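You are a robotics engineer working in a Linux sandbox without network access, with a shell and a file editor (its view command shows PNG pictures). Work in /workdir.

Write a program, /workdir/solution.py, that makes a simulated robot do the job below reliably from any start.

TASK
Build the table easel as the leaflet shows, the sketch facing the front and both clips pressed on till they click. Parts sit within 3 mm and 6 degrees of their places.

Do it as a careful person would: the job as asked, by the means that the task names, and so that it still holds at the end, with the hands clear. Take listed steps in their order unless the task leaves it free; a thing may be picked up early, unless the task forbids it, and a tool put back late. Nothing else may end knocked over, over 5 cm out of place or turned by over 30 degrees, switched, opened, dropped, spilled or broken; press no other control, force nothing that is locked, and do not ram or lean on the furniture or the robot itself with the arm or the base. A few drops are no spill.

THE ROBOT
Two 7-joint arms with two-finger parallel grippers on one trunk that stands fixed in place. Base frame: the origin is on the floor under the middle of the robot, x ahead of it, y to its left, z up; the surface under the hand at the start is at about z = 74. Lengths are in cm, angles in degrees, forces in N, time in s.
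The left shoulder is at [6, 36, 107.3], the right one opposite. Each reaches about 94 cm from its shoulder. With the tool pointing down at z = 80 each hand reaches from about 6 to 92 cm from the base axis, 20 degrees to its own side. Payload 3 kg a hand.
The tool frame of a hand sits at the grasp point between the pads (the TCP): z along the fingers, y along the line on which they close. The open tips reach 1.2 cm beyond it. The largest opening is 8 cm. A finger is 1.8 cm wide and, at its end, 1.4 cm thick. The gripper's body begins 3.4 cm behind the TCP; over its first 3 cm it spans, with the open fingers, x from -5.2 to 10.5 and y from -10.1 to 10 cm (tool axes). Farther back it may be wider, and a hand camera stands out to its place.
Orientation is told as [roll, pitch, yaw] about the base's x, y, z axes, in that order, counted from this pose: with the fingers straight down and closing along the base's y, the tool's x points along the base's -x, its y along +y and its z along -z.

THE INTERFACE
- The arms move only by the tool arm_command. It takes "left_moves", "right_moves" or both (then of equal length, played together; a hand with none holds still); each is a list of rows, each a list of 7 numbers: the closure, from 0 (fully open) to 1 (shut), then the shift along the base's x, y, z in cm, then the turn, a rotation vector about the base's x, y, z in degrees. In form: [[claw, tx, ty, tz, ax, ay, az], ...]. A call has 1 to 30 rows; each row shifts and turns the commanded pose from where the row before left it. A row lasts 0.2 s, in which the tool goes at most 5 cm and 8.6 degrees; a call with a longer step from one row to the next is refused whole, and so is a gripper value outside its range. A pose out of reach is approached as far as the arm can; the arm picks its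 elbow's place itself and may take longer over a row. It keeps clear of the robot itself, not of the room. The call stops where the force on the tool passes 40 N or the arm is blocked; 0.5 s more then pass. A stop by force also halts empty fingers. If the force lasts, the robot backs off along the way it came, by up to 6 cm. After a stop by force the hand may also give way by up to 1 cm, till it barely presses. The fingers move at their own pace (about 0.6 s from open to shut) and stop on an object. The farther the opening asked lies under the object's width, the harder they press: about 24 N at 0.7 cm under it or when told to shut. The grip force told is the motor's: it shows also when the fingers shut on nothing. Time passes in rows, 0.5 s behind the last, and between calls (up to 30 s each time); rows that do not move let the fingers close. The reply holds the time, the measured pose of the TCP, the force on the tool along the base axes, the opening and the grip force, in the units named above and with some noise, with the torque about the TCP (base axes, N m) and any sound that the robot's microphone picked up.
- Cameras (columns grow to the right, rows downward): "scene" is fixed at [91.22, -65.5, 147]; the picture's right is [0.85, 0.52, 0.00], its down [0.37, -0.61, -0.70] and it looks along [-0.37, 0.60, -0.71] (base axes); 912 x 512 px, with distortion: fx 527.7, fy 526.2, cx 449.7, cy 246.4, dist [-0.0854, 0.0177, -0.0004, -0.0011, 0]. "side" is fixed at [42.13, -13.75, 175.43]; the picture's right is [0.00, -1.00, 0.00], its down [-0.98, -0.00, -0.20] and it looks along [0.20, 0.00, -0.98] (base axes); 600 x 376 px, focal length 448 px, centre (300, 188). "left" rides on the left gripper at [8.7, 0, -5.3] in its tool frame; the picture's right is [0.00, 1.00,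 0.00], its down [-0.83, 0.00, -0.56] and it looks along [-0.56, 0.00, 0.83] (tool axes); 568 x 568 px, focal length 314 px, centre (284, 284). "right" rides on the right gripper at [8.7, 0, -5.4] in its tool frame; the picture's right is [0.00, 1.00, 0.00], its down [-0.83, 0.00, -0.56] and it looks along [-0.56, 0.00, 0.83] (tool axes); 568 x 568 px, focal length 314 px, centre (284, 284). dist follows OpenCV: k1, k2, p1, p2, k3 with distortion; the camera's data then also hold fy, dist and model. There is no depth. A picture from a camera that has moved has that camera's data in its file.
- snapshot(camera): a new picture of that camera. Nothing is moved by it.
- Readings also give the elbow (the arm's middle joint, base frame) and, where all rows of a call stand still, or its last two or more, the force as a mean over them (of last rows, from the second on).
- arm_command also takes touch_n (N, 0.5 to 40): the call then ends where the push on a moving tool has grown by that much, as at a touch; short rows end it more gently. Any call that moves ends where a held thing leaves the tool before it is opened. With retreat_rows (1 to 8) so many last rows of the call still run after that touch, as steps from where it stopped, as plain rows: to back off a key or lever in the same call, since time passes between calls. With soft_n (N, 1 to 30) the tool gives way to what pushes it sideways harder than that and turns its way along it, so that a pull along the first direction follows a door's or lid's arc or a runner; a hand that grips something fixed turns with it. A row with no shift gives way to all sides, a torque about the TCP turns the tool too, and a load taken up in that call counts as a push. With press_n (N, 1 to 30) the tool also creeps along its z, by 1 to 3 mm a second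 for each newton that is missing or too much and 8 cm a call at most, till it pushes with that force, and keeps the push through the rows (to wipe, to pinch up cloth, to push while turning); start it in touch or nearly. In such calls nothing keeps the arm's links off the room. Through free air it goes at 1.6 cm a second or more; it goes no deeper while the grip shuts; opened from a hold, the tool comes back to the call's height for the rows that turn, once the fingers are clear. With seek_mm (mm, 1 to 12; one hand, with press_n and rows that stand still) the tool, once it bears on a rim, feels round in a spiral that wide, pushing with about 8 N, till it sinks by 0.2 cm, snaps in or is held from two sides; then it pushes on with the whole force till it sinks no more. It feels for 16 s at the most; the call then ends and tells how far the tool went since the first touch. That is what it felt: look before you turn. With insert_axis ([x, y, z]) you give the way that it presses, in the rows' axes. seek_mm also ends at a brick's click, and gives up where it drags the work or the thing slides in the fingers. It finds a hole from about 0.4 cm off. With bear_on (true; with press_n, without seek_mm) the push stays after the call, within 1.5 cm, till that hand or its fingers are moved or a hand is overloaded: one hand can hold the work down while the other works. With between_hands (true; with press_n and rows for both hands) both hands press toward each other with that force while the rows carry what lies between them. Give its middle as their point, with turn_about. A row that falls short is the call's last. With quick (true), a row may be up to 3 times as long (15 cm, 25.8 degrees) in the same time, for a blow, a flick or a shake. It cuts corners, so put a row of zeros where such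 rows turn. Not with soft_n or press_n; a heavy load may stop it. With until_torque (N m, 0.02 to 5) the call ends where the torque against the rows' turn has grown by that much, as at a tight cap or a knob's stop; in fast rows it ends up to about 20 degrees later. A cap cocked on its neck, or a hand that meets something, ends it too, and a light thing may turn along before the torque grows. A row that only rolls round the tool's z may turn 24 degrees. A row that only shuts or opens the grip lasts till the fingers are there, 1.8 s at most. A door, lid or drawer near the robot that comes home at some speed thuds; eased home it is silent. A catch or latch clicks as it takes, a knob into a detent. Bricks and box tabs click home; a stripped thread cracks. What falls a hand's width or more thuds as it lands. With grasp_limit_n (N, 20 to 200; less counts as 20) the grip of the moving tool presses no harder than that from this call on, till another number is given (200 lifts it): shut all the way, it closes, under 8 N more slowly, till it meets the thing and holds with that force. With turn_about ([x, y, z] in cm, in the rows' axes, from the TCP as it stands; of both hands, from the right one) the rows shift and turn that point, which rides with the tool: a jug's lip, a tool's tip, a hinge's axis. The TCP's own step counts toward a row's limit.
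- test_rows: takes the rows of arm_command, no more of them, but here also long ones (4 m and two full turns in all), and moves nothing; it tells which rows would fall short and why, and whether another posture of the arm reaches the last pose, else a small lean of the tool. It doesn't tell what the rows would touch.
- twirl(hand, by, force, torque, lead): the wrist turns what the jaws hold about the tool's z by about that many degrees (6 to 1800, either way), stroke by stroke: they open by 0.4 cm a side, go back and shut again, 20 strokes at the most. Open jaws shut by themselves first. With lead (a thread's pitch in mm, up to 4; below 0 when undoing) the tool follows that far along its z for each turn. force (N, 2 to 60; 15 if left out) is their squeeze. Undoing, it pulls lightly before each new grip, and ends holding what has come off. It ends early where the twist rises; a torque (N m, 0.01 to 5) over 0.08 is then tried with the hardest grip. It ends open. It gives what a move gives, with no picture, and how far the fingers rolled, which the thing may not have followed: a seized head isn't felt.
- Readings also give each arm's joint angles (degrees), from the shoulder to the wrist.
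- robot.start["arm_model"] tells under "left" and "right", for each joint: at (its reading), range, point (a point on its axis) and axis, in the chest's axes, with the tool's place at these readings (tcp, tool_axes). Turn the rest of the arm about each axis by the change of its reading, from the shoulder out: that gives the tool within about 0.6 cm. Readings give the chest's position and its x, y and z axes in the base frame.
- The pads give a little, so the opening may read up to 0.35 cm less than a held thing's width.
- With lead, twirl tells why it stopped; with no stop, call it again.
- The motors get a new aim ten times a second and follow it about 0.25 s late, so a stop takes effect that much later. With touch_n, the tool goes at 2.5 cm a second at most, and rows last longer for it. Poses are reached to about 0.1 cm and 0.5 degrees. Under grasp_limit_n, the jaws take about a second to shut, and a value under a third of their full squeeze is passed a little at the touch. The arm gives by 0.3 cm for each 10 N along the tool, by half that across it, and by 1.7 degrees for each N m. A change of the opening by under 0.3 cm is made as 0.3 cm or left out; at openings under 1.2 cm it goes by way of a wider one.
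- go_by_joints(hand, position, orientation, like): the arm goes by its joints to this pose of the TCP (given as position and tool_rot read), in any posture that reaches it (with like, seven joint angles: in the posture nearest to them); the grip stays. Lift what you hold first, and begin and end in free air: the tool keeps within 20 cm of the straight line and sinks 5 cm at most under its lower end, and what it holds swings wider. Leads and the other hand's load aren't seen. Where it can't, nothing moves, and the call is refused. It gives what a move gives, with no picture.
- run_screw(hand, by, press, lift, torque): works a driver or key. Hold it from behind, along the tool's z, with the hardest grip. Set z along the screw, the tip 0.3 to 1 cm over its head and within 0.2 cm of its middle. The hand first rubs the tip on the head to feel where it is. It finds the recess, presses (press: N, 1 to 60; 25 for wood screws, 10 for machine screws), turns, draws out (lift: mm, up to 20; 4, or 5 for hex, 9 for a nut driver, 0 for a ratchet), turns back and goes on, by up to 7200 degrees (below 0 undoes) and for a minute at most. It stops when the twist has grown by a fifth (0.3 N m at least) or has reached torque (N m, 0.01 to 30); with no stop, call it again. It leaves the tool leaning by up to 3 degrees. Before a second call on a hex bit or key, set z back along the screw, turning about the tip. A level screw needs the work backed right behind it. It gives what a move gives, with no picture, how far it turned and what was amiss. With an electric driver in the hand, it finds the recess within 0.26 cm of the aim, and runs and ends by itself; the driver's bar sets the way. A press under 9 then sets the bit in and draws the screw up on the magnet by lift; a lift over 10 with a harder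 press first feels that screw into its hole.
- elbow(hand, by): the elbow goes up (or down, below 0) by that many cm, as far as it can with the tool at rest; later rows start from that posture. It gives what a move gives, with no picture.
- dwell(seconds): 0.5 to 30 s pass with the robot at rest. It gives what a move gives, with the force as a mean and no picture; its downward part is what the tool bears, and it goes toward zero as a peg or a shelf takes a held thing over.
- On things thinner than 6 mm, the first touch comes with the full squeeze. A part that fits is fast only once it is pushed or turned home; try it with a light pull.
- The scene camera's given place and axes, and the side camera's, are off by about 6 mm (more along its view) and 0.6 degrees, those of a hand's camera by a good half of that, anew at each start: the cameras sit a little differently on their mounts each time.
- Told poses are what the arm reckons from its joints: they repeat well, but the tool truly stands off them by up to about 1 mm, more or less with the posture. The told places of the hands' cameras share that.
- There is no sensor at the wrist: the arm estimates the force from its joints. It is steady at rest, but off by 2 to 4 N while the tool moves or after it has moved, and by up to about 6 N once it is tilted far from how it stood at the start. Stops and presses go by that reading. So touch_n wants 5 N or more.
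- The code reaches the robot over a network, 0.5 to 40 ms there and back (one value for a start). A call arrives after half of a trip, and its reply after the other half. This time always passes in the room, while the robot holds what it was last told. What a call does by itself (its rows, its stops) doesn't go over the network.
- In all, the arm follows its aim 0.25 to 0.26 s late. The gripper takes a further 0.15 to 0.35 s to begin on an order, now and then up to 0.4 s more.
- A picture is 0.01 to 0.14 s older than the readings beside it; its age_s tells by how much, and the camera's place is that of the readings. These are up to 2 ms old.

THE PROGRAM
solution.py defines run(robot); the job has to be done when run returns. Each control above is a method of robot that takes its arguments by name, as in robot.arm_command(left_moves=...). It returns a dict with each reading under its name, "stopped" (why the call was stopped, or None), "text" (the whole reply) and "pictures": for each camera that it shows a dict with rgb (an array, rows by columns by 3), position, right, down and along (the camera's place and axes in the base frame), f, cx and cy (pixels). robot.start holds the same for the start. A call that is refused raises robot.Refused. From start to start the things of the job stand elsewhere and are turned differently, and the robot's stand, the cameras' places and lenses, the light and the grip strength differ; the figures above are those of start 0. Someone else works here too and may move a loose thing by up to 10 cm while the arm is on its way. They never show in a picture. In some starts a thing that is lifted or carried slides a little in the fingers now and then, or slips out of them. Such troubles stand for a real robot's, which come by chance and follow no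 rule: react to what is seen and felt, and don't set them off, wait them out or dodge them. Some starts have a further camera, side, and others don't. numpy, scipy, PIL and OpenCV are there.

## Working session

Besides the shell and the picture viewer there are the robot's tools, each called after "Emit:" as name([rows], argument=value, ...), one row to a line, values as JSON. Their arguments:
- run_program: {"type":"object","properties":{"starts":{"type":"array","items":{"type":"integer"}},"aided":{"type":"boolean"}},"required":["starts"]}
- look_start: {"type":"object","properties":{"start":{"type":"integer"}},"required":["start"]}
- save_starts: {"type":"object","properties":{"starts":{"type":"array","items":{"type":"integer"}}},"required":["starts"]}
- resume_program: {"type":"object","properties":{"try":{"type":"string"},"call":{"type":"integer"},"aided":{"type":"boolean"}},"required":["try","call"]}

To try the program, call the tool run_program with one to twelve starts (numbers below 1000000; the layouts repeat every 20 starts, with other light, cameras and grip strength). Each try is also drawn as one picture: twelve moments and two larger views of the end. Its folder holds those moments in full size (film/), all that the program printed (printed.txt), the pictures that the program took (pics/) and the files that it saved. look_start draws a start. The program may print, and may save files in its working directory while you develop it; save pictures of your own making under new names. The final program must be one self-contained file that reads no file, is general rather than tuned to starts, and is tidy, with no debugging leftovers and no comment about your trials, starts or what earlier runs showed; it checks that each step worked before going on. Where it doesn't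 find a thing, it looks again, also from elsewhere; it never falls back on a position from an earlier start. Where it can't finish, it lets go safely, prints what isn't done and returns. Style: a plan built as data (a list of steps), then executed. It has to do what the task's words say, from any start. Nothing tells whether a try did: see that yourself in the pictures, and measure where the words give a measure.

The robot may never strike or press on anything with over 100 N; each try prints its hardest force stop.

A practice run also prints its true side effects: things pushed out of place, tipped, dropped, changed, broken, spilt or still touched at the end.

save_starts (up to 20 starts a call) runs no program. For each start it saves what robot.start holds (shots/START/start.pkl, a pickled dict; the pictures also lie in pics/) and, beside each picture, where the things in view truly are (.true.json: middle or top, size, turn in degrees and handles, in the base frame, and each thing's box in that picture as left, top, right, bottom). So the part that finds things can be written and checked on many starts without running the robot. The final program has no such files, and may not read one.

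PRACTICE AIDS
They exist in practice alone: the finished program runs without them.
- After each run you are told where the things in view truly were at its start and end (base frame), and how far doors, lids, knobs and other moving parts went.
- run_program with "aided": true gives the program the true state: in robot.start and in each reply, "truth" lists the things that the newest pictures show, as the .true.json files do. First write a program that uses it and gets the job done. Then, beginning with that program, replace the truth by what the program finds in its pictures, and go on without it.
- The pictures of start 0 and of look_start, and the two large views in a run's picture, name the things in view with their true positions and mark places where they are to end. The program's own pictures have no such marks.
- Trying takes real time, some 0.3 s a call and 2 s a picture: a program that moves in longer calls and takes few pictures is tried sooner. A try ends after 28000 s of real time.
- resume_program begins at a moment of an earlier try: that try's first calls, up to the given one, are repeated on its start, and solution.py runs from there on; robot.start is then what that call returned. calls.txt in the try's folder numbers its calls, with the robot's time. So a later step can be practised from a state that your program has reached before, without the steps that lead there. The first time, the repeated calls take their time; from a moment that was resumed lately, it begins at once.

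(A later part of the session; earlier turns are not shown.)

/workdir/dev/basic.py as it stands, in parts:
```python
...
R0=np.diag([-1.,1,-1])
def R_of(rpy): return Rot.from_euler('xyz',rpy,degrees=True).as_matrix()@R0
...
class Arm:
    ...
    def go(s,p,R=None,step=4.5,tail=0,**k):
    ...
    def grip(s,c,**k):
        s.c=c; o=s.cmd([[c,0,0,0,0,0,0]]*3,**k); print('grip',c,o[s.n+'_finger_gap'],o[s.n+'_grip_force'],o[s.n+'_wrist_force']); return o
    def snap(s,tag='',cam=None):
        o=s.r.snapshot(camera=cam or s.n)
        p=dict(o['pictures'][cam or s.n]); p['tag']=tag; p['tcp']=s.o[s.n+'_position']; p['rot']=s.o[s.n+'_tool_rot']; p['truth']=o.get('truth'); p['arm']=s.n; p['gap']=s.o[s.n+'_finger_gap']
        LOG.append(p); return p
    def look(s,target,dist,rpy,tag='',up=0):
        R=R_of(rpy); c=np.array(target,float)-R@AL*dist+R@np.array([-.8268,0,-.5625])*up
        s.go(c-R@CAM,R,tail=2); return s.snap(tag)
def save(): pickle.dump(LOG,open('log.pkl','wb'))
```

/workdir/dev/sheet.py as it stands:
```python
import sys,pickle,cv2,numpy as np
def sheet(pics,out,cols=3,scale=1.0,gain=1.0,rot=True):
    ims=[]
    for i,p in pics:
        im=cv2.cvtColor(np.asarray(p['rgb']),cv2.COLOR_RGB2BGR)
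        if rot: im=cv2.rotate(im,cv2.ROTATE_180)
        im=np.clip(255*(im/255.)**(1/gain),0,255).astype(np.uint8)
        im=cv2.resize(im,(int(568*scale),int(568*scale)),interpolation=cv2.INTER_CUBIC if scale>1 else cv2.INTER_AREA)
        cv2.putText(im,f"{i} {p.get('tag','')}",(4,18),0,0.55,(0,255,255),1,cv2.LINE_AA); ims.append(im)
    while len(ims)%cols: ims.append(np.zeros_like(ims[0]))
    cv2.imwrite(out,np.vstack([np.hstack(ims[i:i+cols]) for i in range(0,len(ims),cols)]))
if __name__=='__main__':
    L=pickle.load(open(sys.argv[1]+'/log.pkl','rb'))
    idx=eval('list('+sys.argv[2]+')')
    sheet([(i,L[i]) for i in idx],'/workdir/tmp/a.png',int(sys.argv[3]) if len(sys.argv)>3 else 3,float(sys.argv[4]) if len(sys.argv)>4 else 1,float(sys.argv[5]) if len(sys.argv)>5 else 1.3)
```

View /workdir/tmp/b.png

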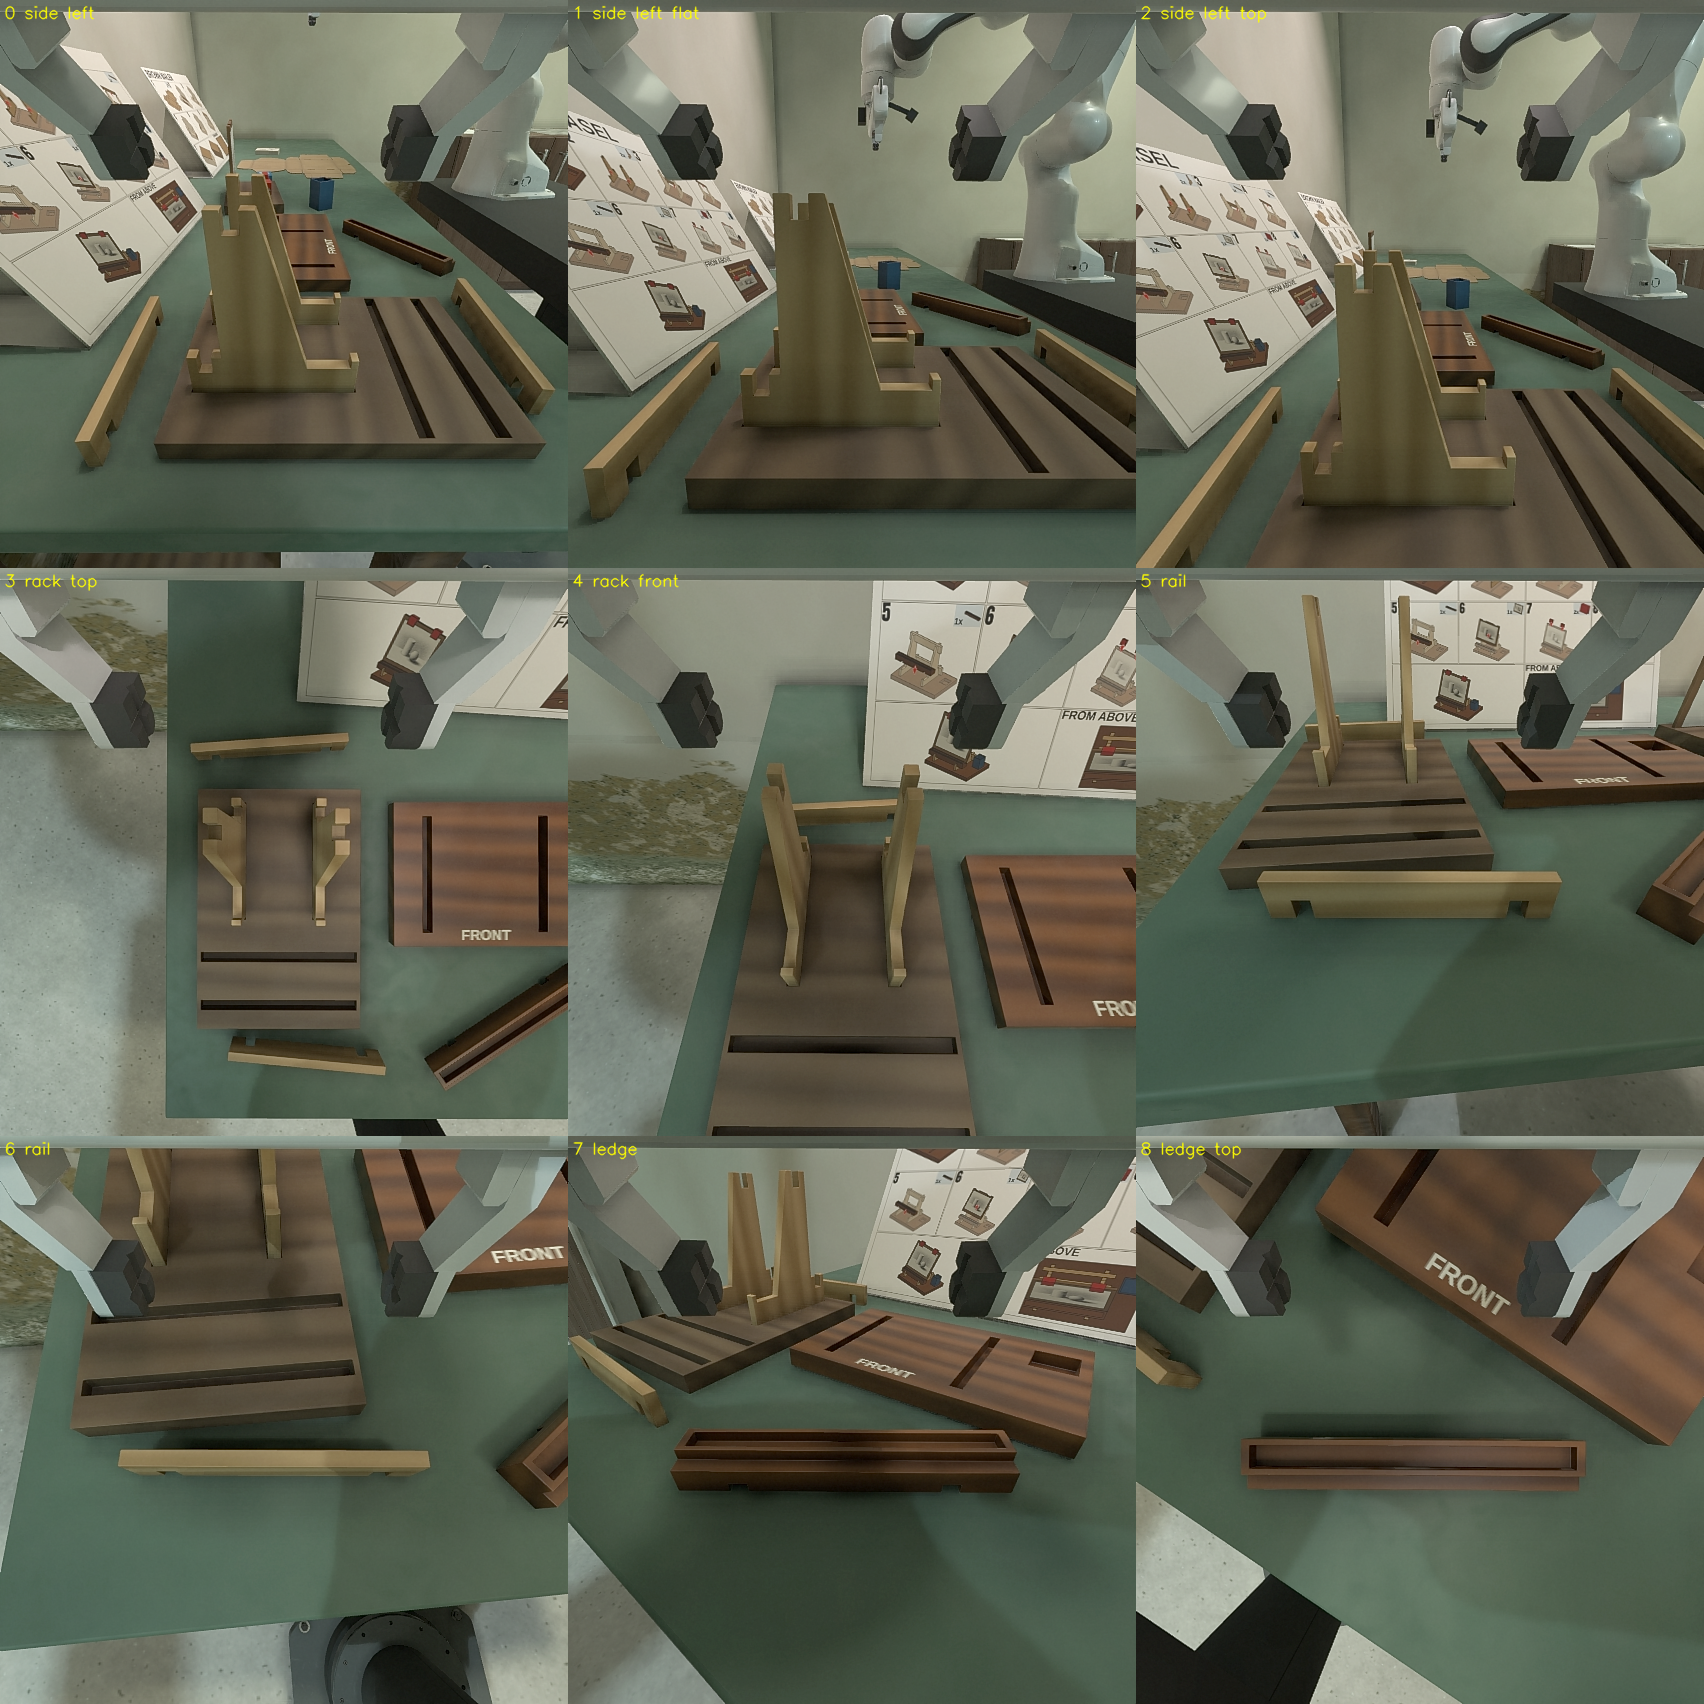

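View /workdir/tmp/a.png

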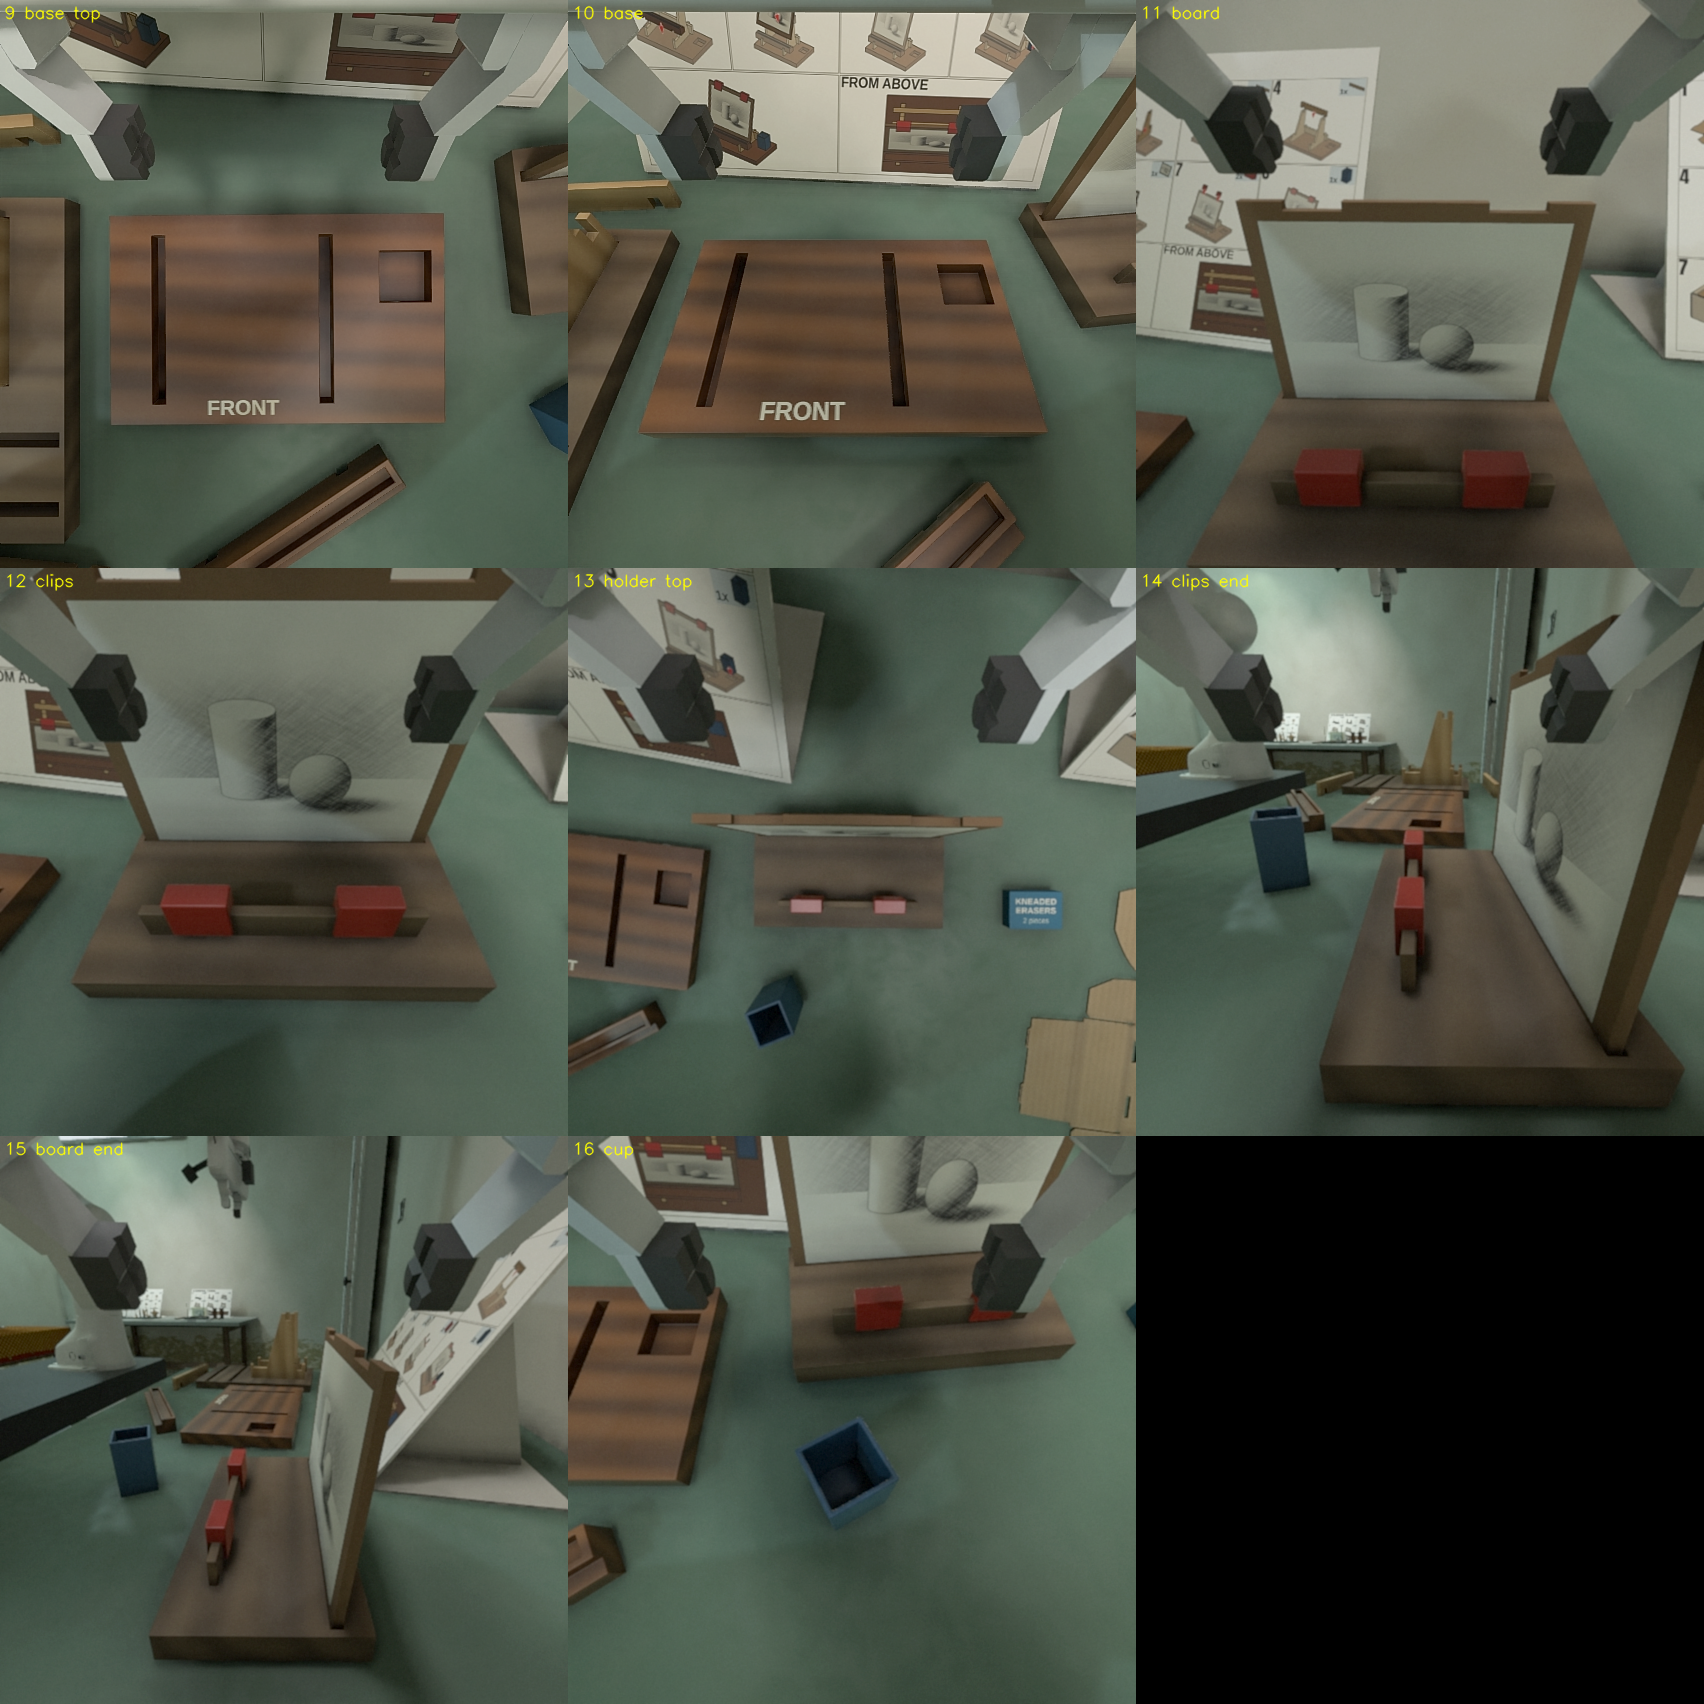

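```bash
cd /workdir; cat > solution.py <<'E'
import sys; sys.path.insert(0,'/workdir/dev')
from basic import *
def run(robot):
    L=Arm(robot,'left');R=Arm(robot,'right')
    R.go([52,-12,112],R0)
    L.go([50,30,115],R_of([0,0,-90]))
    L.look([49,-12,118],27,[0,-56,-90],'hand side',up=3)
    R.go([52,-12,112],R_of([0,0,-90])); L.snap('hand back')
    R.go([52,-12,112],R_of([0,0,0]))
    R.go([52,-14,112],R_of([0,0,90])); L.snap('hand front')
    R.go([52,-14,112],R_of([0,0,45])); L.snap('hand 45')
    R.grip(1.0); L.snap('hand 45 shut'); R.snap('shut')
    R.go([52,-12,112],R_of([0,0,0]))
    R.go([52,-12,112],R_of([0,0,-90])); L.snap('hand back shut')
    R.grip(0.7); L.snap('hand back .7'); R.snap('.7')
    R.go([52,-12,112],R_of([0,0,0]))
    R.go([52,-14,118],R_of([80,0,0])); L.snap('hand below')
    R.grip(0.0)
    R.go([50,-30,112],R0)
    L.go([50,25,112],R_of([0,0,-45]))
    # ledge from its end
    L.go([36,14,100],R_of([0,0,-56]))
    L.look([36,5.7,75],15,[0,-25,-56],'ledge end',up=3)
    L.look([36,5.7,75],15,[0,10,-56],'ledge end',up=3)
    L.go([40,10,105],R_of([0,0,0]))
    L.look([39.9,-.1,75],16,[0,-15,34],'ledge',up=2)
    L.go([45,35,112],R0)
    R.go([50,-27,105],R0)
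    R.go([55,-42,108],R_of([0,0,70]))
    R.look([61,-31,78],14,[0,-35,70],'clips end',up=2)
    R.go([55,-42,108],R_of([0,0,70]))
    print(robot.test_rows(right_moves=[[0,0,0,0,0,0,170],[0,0,0,0,0,0,100],[0,60,0,0,0,0,0]]))
    print(robot.test_rows(right_moves=[[0,0,0,0,0,0,10]]))
    print(robot.go_by_joints(hand='right',position=[50,-27,105],orientation=[0,0,0]))
    save()
E
```

```text
(no output)
```

Emit:
run_program(starts=[1])

```text
start 1: the program ran to its end; ended at 64 s after 43 calls; force stops 0; side effects: none; picture: runs/005_start1/film.png
truly, at the start (base frame, cm): easel base middle [56.3, 0.6, 75.0], turned -90.0 degrees; easel side middle [57.5, 28.5, 82.1], turned -90.0 degrees; easel side middle [57.5, 20.5, 82.1], turned -90.0 degrees; cross rail middle [37.1, 21.6, 75.4], turned 85.0 degrees; cross rail middle [69.5, 25.5, 75.4], turned -86.0 degrees; pencil ledge middle [39.9, -0.1, 75.1], turned 124.0 degrees; drawing board middle [67.6, -26.3, 82.2], turned -83.0 degrees; stump cup middle [48.7, -21.3, 77.0], turned -60.0 degrees; board clip middle [60.0, -23.2, 77.9], turned -83.0 degrees; board clip middle [60.9, -31.1, 77.9], turned -83.0 degrees; slotted rack middle [52.5, 24.5, 74.9], turned -90.0 degrees; board holder middle [63.6, -26.8, 76.0], turned -83.0 degrees; easel leaflet middle [83.1, 1.1, 87.3], turned -93.0 degrees; eraser pack middle [62.0, -47.0, 74.9], turned -83.0 degrees; brown mailer left inner wall middle [44.6, -51.6, 74.1], turned to 0.0 degrees (shut 90.0, open 0.0)
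truly, at the end (base frame, cm): easel base middle [56.3, 0.6, 75.0], turned -90.0 degrees; easel side middle [57.5, 28.5, 82.1], turned -90.0 degrees; easel side middle [57.5, 20.5, 82.1], turned -90.0 degrees; cross rail middle [37.1, 21.6, 75.4], turned 85.0 degrees; cross rail middle [69.5, 25.5, 75.4], turned -86.0 degrees; pencil ledge middle [39.9, -0.1, 75.1], turned 124.0 degrees; drawing board middle [67.6, -26.3, 82.2], turned -83.0 degrees; stump cup middle [48.7, -21.3, 77.0], turned -60.0 degrees; board clip middle [60.0, -23.2, 77.9], turned -83.0 degrees; board clip middle [60.9, -31.1, 77.9], turned -83.0 degrees; board holder middle [63.6, -26.8, 76.0], turned -83.0 degrees; eraser pack middle [62.0, -47.0, 74.9], turned -83.0 degrees; slotted rack middle [52.5, 24.5, 74.9], turned -90.0 degrees; brown mailer left inner wall middle [44.6, -51.6, 74.1], turned to 0.0 degrees (shut 90.0, open 0.0); brown mailer left wall top middle [44.6, -54.5, 74.1], turned to 0.0 degrees (shut 90.0, open 0.0); brown mailer left outer wall middle [44.6, -57.5, 74.1], turned to -0.0 degrees (shut 90.0, open 0.0)
truly, parts that move: brown mailer left inner wall turns from 90 (shut) to 0 (open) degrees: 0 at the start, 0 to 0 on the way, 0 at the end; brown mailer left wall top turns from 90 (shut) to 0 (open) degrees: 0 at the start, 0 to 0 on the way, 0 at the end; brown mailer left outer wall turns from 90 (shut) to 0 (open) degrees: -0 at the start, -0 to -0 on the way, -0 at the end; brown mailer left back ear turns from 90 (shut) to 0 (open) degrees: 0 at the start, 0 to 0 on the way, 0 at the end; brown mailer left lid wing turns from 90 (shut) to 0 (open) degrees: 0 at the start, 0 to 0 on the way, 0 at the end
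.7]
go right [ 55. -42. 108.] err [ 0.1  -0.07 -0.03] [ 0.1 -0.1  0.4] None F [-1.1, 0.6, 0.5] [0.13, 0.01, -0.14] gap 7.98 0.0 [4.2, -9.6, -10.8, 128.1, -1.9, 61.2, -76.0]
go right [ 60.25 -33.05  85.44] err [ 0.08  0.   -0.08] [-0.1 -0.2  0.2] None F [1.1, 0.6, -0.2] [0.17, 0.13, 0.12] gap 7.98 0.1 [2.0, 20.0, -4.4, 129.3, 65.4, 38.6, -128.0]
go right [ 55. -42. 108.] err [ 0.01 -0.06  0.02] [ 0.1 -0.1 -0. ] None F [-0.9, -1.2, 0.4] [0.09, -0.25, -0.07] gap 7.98 0.1 [4.7, -9.7, -11.3, 128.1, -2.0, 61.4, -75.4]
{'stopped': None, 'text': 'right hand would fall short: row 2, 3 (row 2: joint 2, 7 at its end (1 is at the shoulder); short by 0.2 cm and 86.0 degrees; no clear posture reaches the last pose from here)', 'right hand would fall short': 'row 2, 3 (row 2: joint 2, 7 at its end (1 is at the shoulder); short by 0.2 cm and 86.0 degrees; no clear posture reaches the last pose from here)', 'pictures': {}}
{'stopped': None, 'text': 'every row is in reach', 'every row is in reach': '', 'pictures': {}}
{'stopped': None, 'text': 't: 64.0\nleft_position: [44.89, 34.93, 111.93]\nleft_tool_rot: [-0.2, 0.0, 0.2]\nleft_wrist_force: [-0.7, 0.1, -0.6]\nleft_torque: [0.15, -0.16, -0.04]\nleft_finger_gap: 8.0\nleft_grip_force: 0.1\nleft_joint angles: [132.1, 41.2, -139.2, 139.8, 26.6, 75.5, -21.9]\nleft_elbow: [-0.81, 20.4, 135.2]\nright_position: [50.02, -27.0, 104.98]\nright_tool_rot: [0.1, 0.1, 0.0]\nright_wrist_force: [0.4, 0.1, 1.6]\nright_torque: [0.02, 0.03, -0.28]\nright_finger_gap: 7.98\nright_grip_force: 0.1\nright_joint angles: [-34.6, -21.5, 43.8, 138.3, 17.4, 58.9, -2.1]\nright_elbow: [4.3, -27.89, 138.91]\nchest position: [0.0, 0.01, 107.3]\nchest axes: [[1.0, 0.0, -0.0001], [0.0, 1.0, 0.0], [0.0001, 0.0, 1.0]]', 't': 64.0, 'left_position': [44.89, 34.93, 111.93], 'left_tool_rot':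 [-0.2, 0.0, 0.2], 'left_wrist_force': [-0.7, 0.1, -0.6], 'left_torque': [0.15, -0.16, -0.04], 'left_finger_gap': 8.0, 'left_grip_force': 0.1, 'left_joint angles': [132.1, 41.2, -139.2, 139.8, 26.6, 75.5, -21.9], 'left_elbow': [-0.81, 20.4, 135.2], 'right_position': [50.02, -27.0, 104.98], 'right_tool_rot': [0.1, 0.1, 0.0], 'right_wrist_force': [0.4, 0.1, 1.6], 'right_torque': [0.02, 0.03, -0.28], 'right_finger_gap': 7.98, 'right_grip_force': 0.1, 'right_joint angles': [-34.6, -21.5, 43.8, 138.3, 17.4, 58.9, -2.1], 'right_elbow': [4.3, -27.89, 138.91], 'chest position': [0.0, 0.01, 107.3], 'chest axes': [[1.0, 0.0, -0.0001], [0.0, 1.0, 0.0], [0.0001, 0.0, 1.0]], 'pictures': {}}
```

```bash
cd /workdir; python3 dev/sheet.py runs/005_start1 '[0,1,2,3,6,7,9,5,8,10,12,13]' 3 0.9
```

```text
(no output)
```

View /workdir/tmp/a.png

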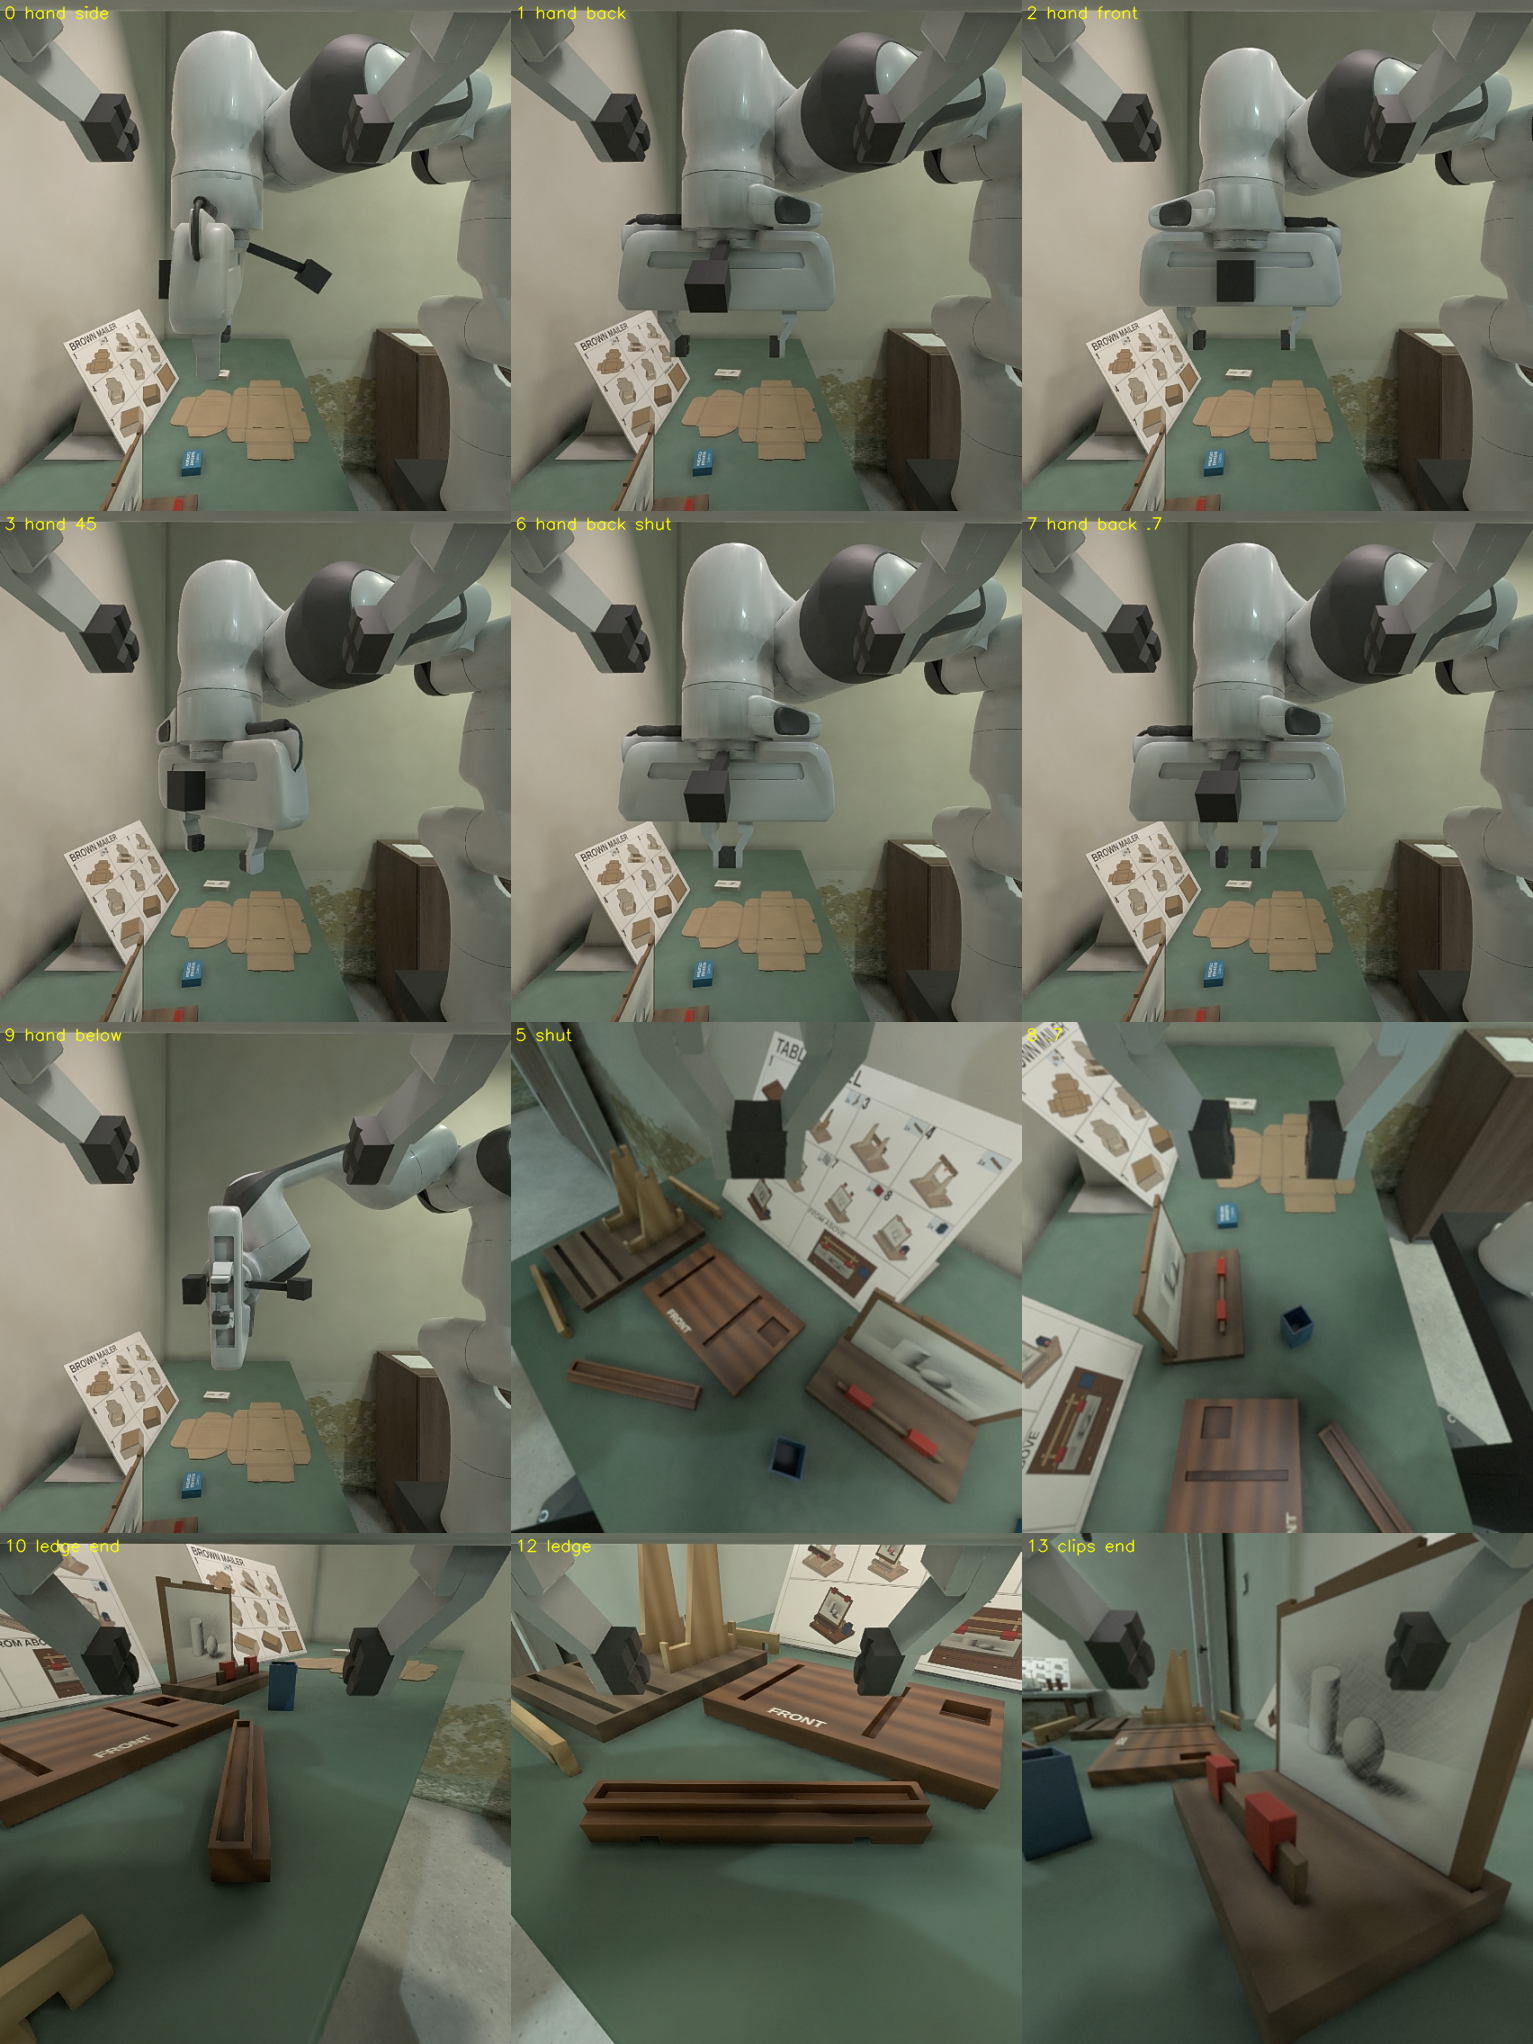

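```bash
cd /workdir; cat > dev/rect.py <<'E'
import numpy as np, cv2, pickle
def proj(p,X):
    d=X-p['position']; z=d@p['along']
    return p['cx']-.5+p['f']*(d@p['right'])/z, p['cy']-.5+p['f']*(d@p['down'])/z
def rect(p,o,u,v,ur,vr,s=40,gain=1.4,grid=1):
    o,u,v=map(lambda a:np.array(a,float),(o,u,v))
    U=ur[0]+(np.arange(int((ur[1]-ur[0])*s))+.5)/s; V=vr[1]-(np.arange(int((vr[1]-vr[0])*s))+.5)/s
    X=o+U[None,:,None]*u+V[:,None,None]*v
    a,b=proj(p,X)
    im=cv2.remap(cv2.cvtColor(np.asarray(p['rgb']),cv2.COLOR_RGB2BGR),a.astype('f'),b.astype('f'),cv2.INTER_CUBIC)
    im=np.clip(255*(im/255.)**(1/gain),0,255).astype(np.uint8)
    if grid:
        for x in np.arange(np.ceil(ur[0]),ur[1],grid):
            for y in np.arange(np.ceil(vr[0]),vr[1],grid):
                cv2.circle(im,(int((x-ur[0])*s),int((vr[1]-y)*s)),1,(255,255,0) if x%5 or y%5 else (0,0,255),-1)
            cv2.putText(im,f'{x:g}',(int((x-ur[0])*s)-5,12),0,0.4,(0,255,255),1)
        for y in np.arange(np.ceil(vr[0]),vr[1],grid): cv2.putText(im,f'{y:g}',(0,int((vr[1]-y)*s)+4),0,0.4,(0,255,255),1)
    return im
def hs(ims):
    h=max(i.shape[0] for i in ims); return np.hstack([np.pad(i,((0,h-i.shape[0]),(0,4),(0,0))) for i in ims])
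def vs(ims):
    w=max(i.shape[1] for i in ims); return np.vstack([np.pad(i,((0,4),(0,w-i.shape[1]),(0,0))) for i in ims])
E
cat > tmp/m.py <<'E'
import sys; sys.path.insert(0,'dev')
from rect import *
L=pickle.load(open('runs/005_start1/log.pkl','rb'))
a=rect(L[0],[52,-12,112],[-1,0,0],[0,0,1],(-8,13),(-3,24),32)
b=rect(L[1],[52,-12,112],[-1,0,0],[0,0,1],(-12,12),(-3,24),32)
c=rect(L[1],[52,-12+9.5,112],[-1,0,0],[0,0,1],(-5,5),(2,10),32)
d=rect(L[6],[52,-12,112],[-1,0,0],[0,0,1],(-5,5),(-3,5),32)
e=rect(L[2],[52,-14+5.2,112],[-1,0,0],[0,0,1],(-5,5),(2,10),32)
cv2.imwrite('tmp/a.png',hs([a,b,vs([c,d,e])]))
E
python3 tmp/m.py
```

```text
(no output)
```

View /workdir/tmp/a.png

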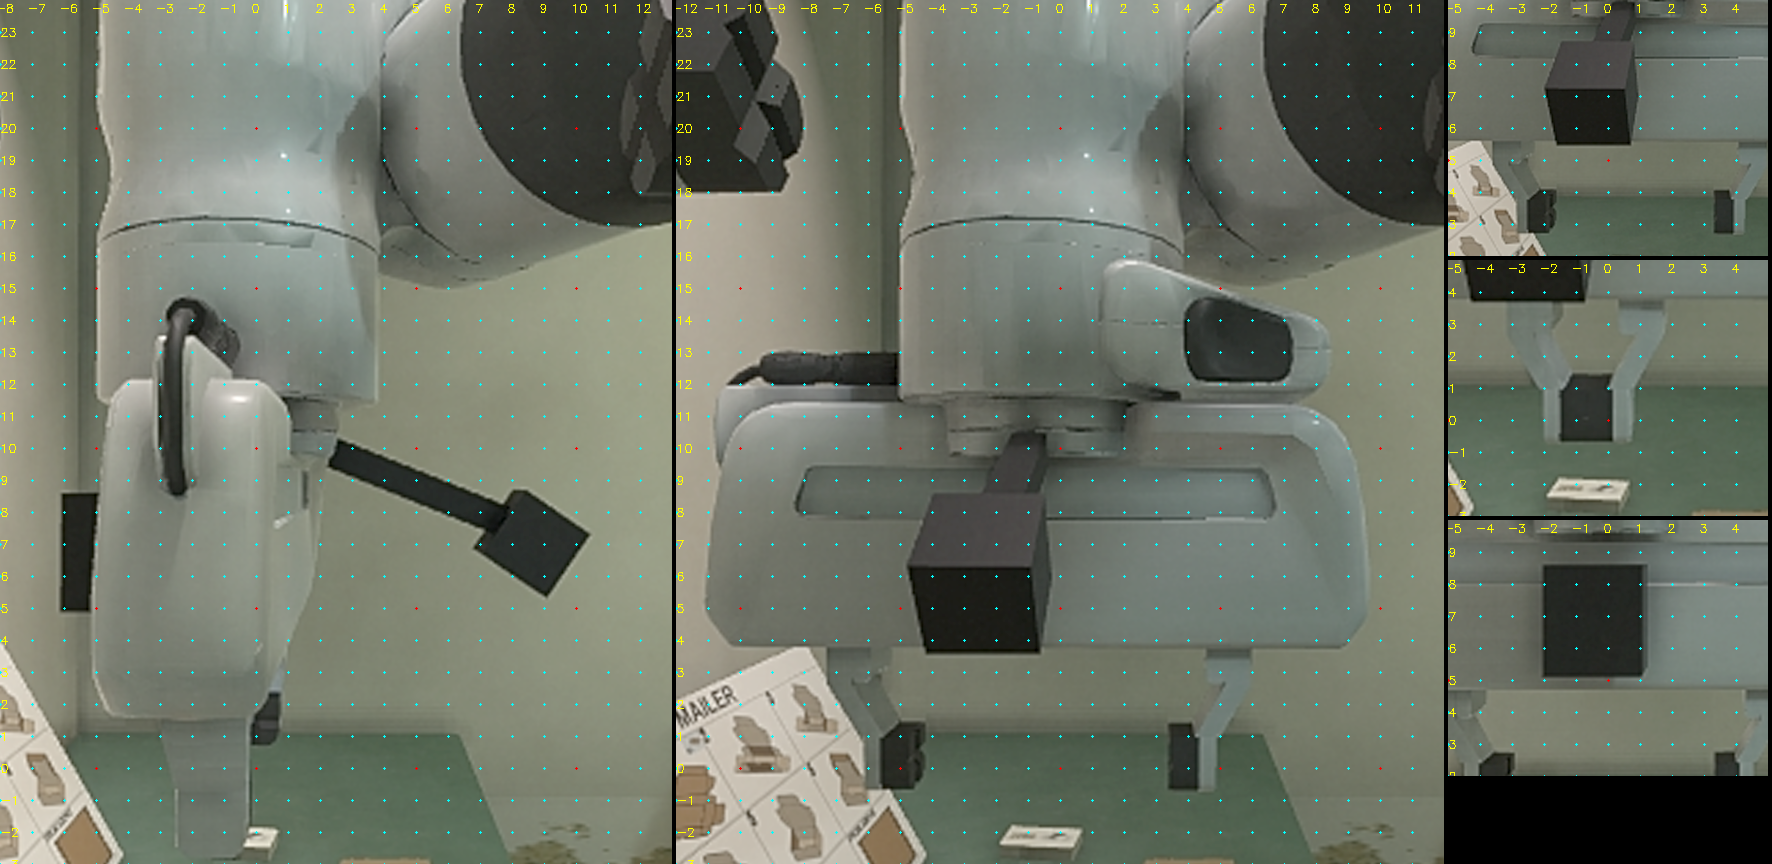

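```bash
cd /workdir; cat > tmp/m.py <<'E'
import sys; sys.path.insert(0,'dev')
from rect import *
L=pickle.load(open('runs/003_start1/log.pkl','rb'))
a=rect(L[1],[57.5,28.95,74.6],[1,0,0],[0,0,1],(-7.5,7.5),(0,16),52)
b=rect(L[9],[56.3,.6,76],[0,-1,0],[1,0,0],(-13,13),(-8.5,8.5),36)
c,s=np.cos(np.radians(85)),np.sin(np.radians(85))
n=np.array([-s,c,0])
d=rect(L[5],np.array([37.1,21.6,74])+n*.45,[c,s,0],[0,0,1],(-9,9),(-1,4),52)
cv2.imwrite('tmp/a.png',hs([a,vs([b,d])]))
E
python3 tmp/m.py
```

```text
(no output)
```

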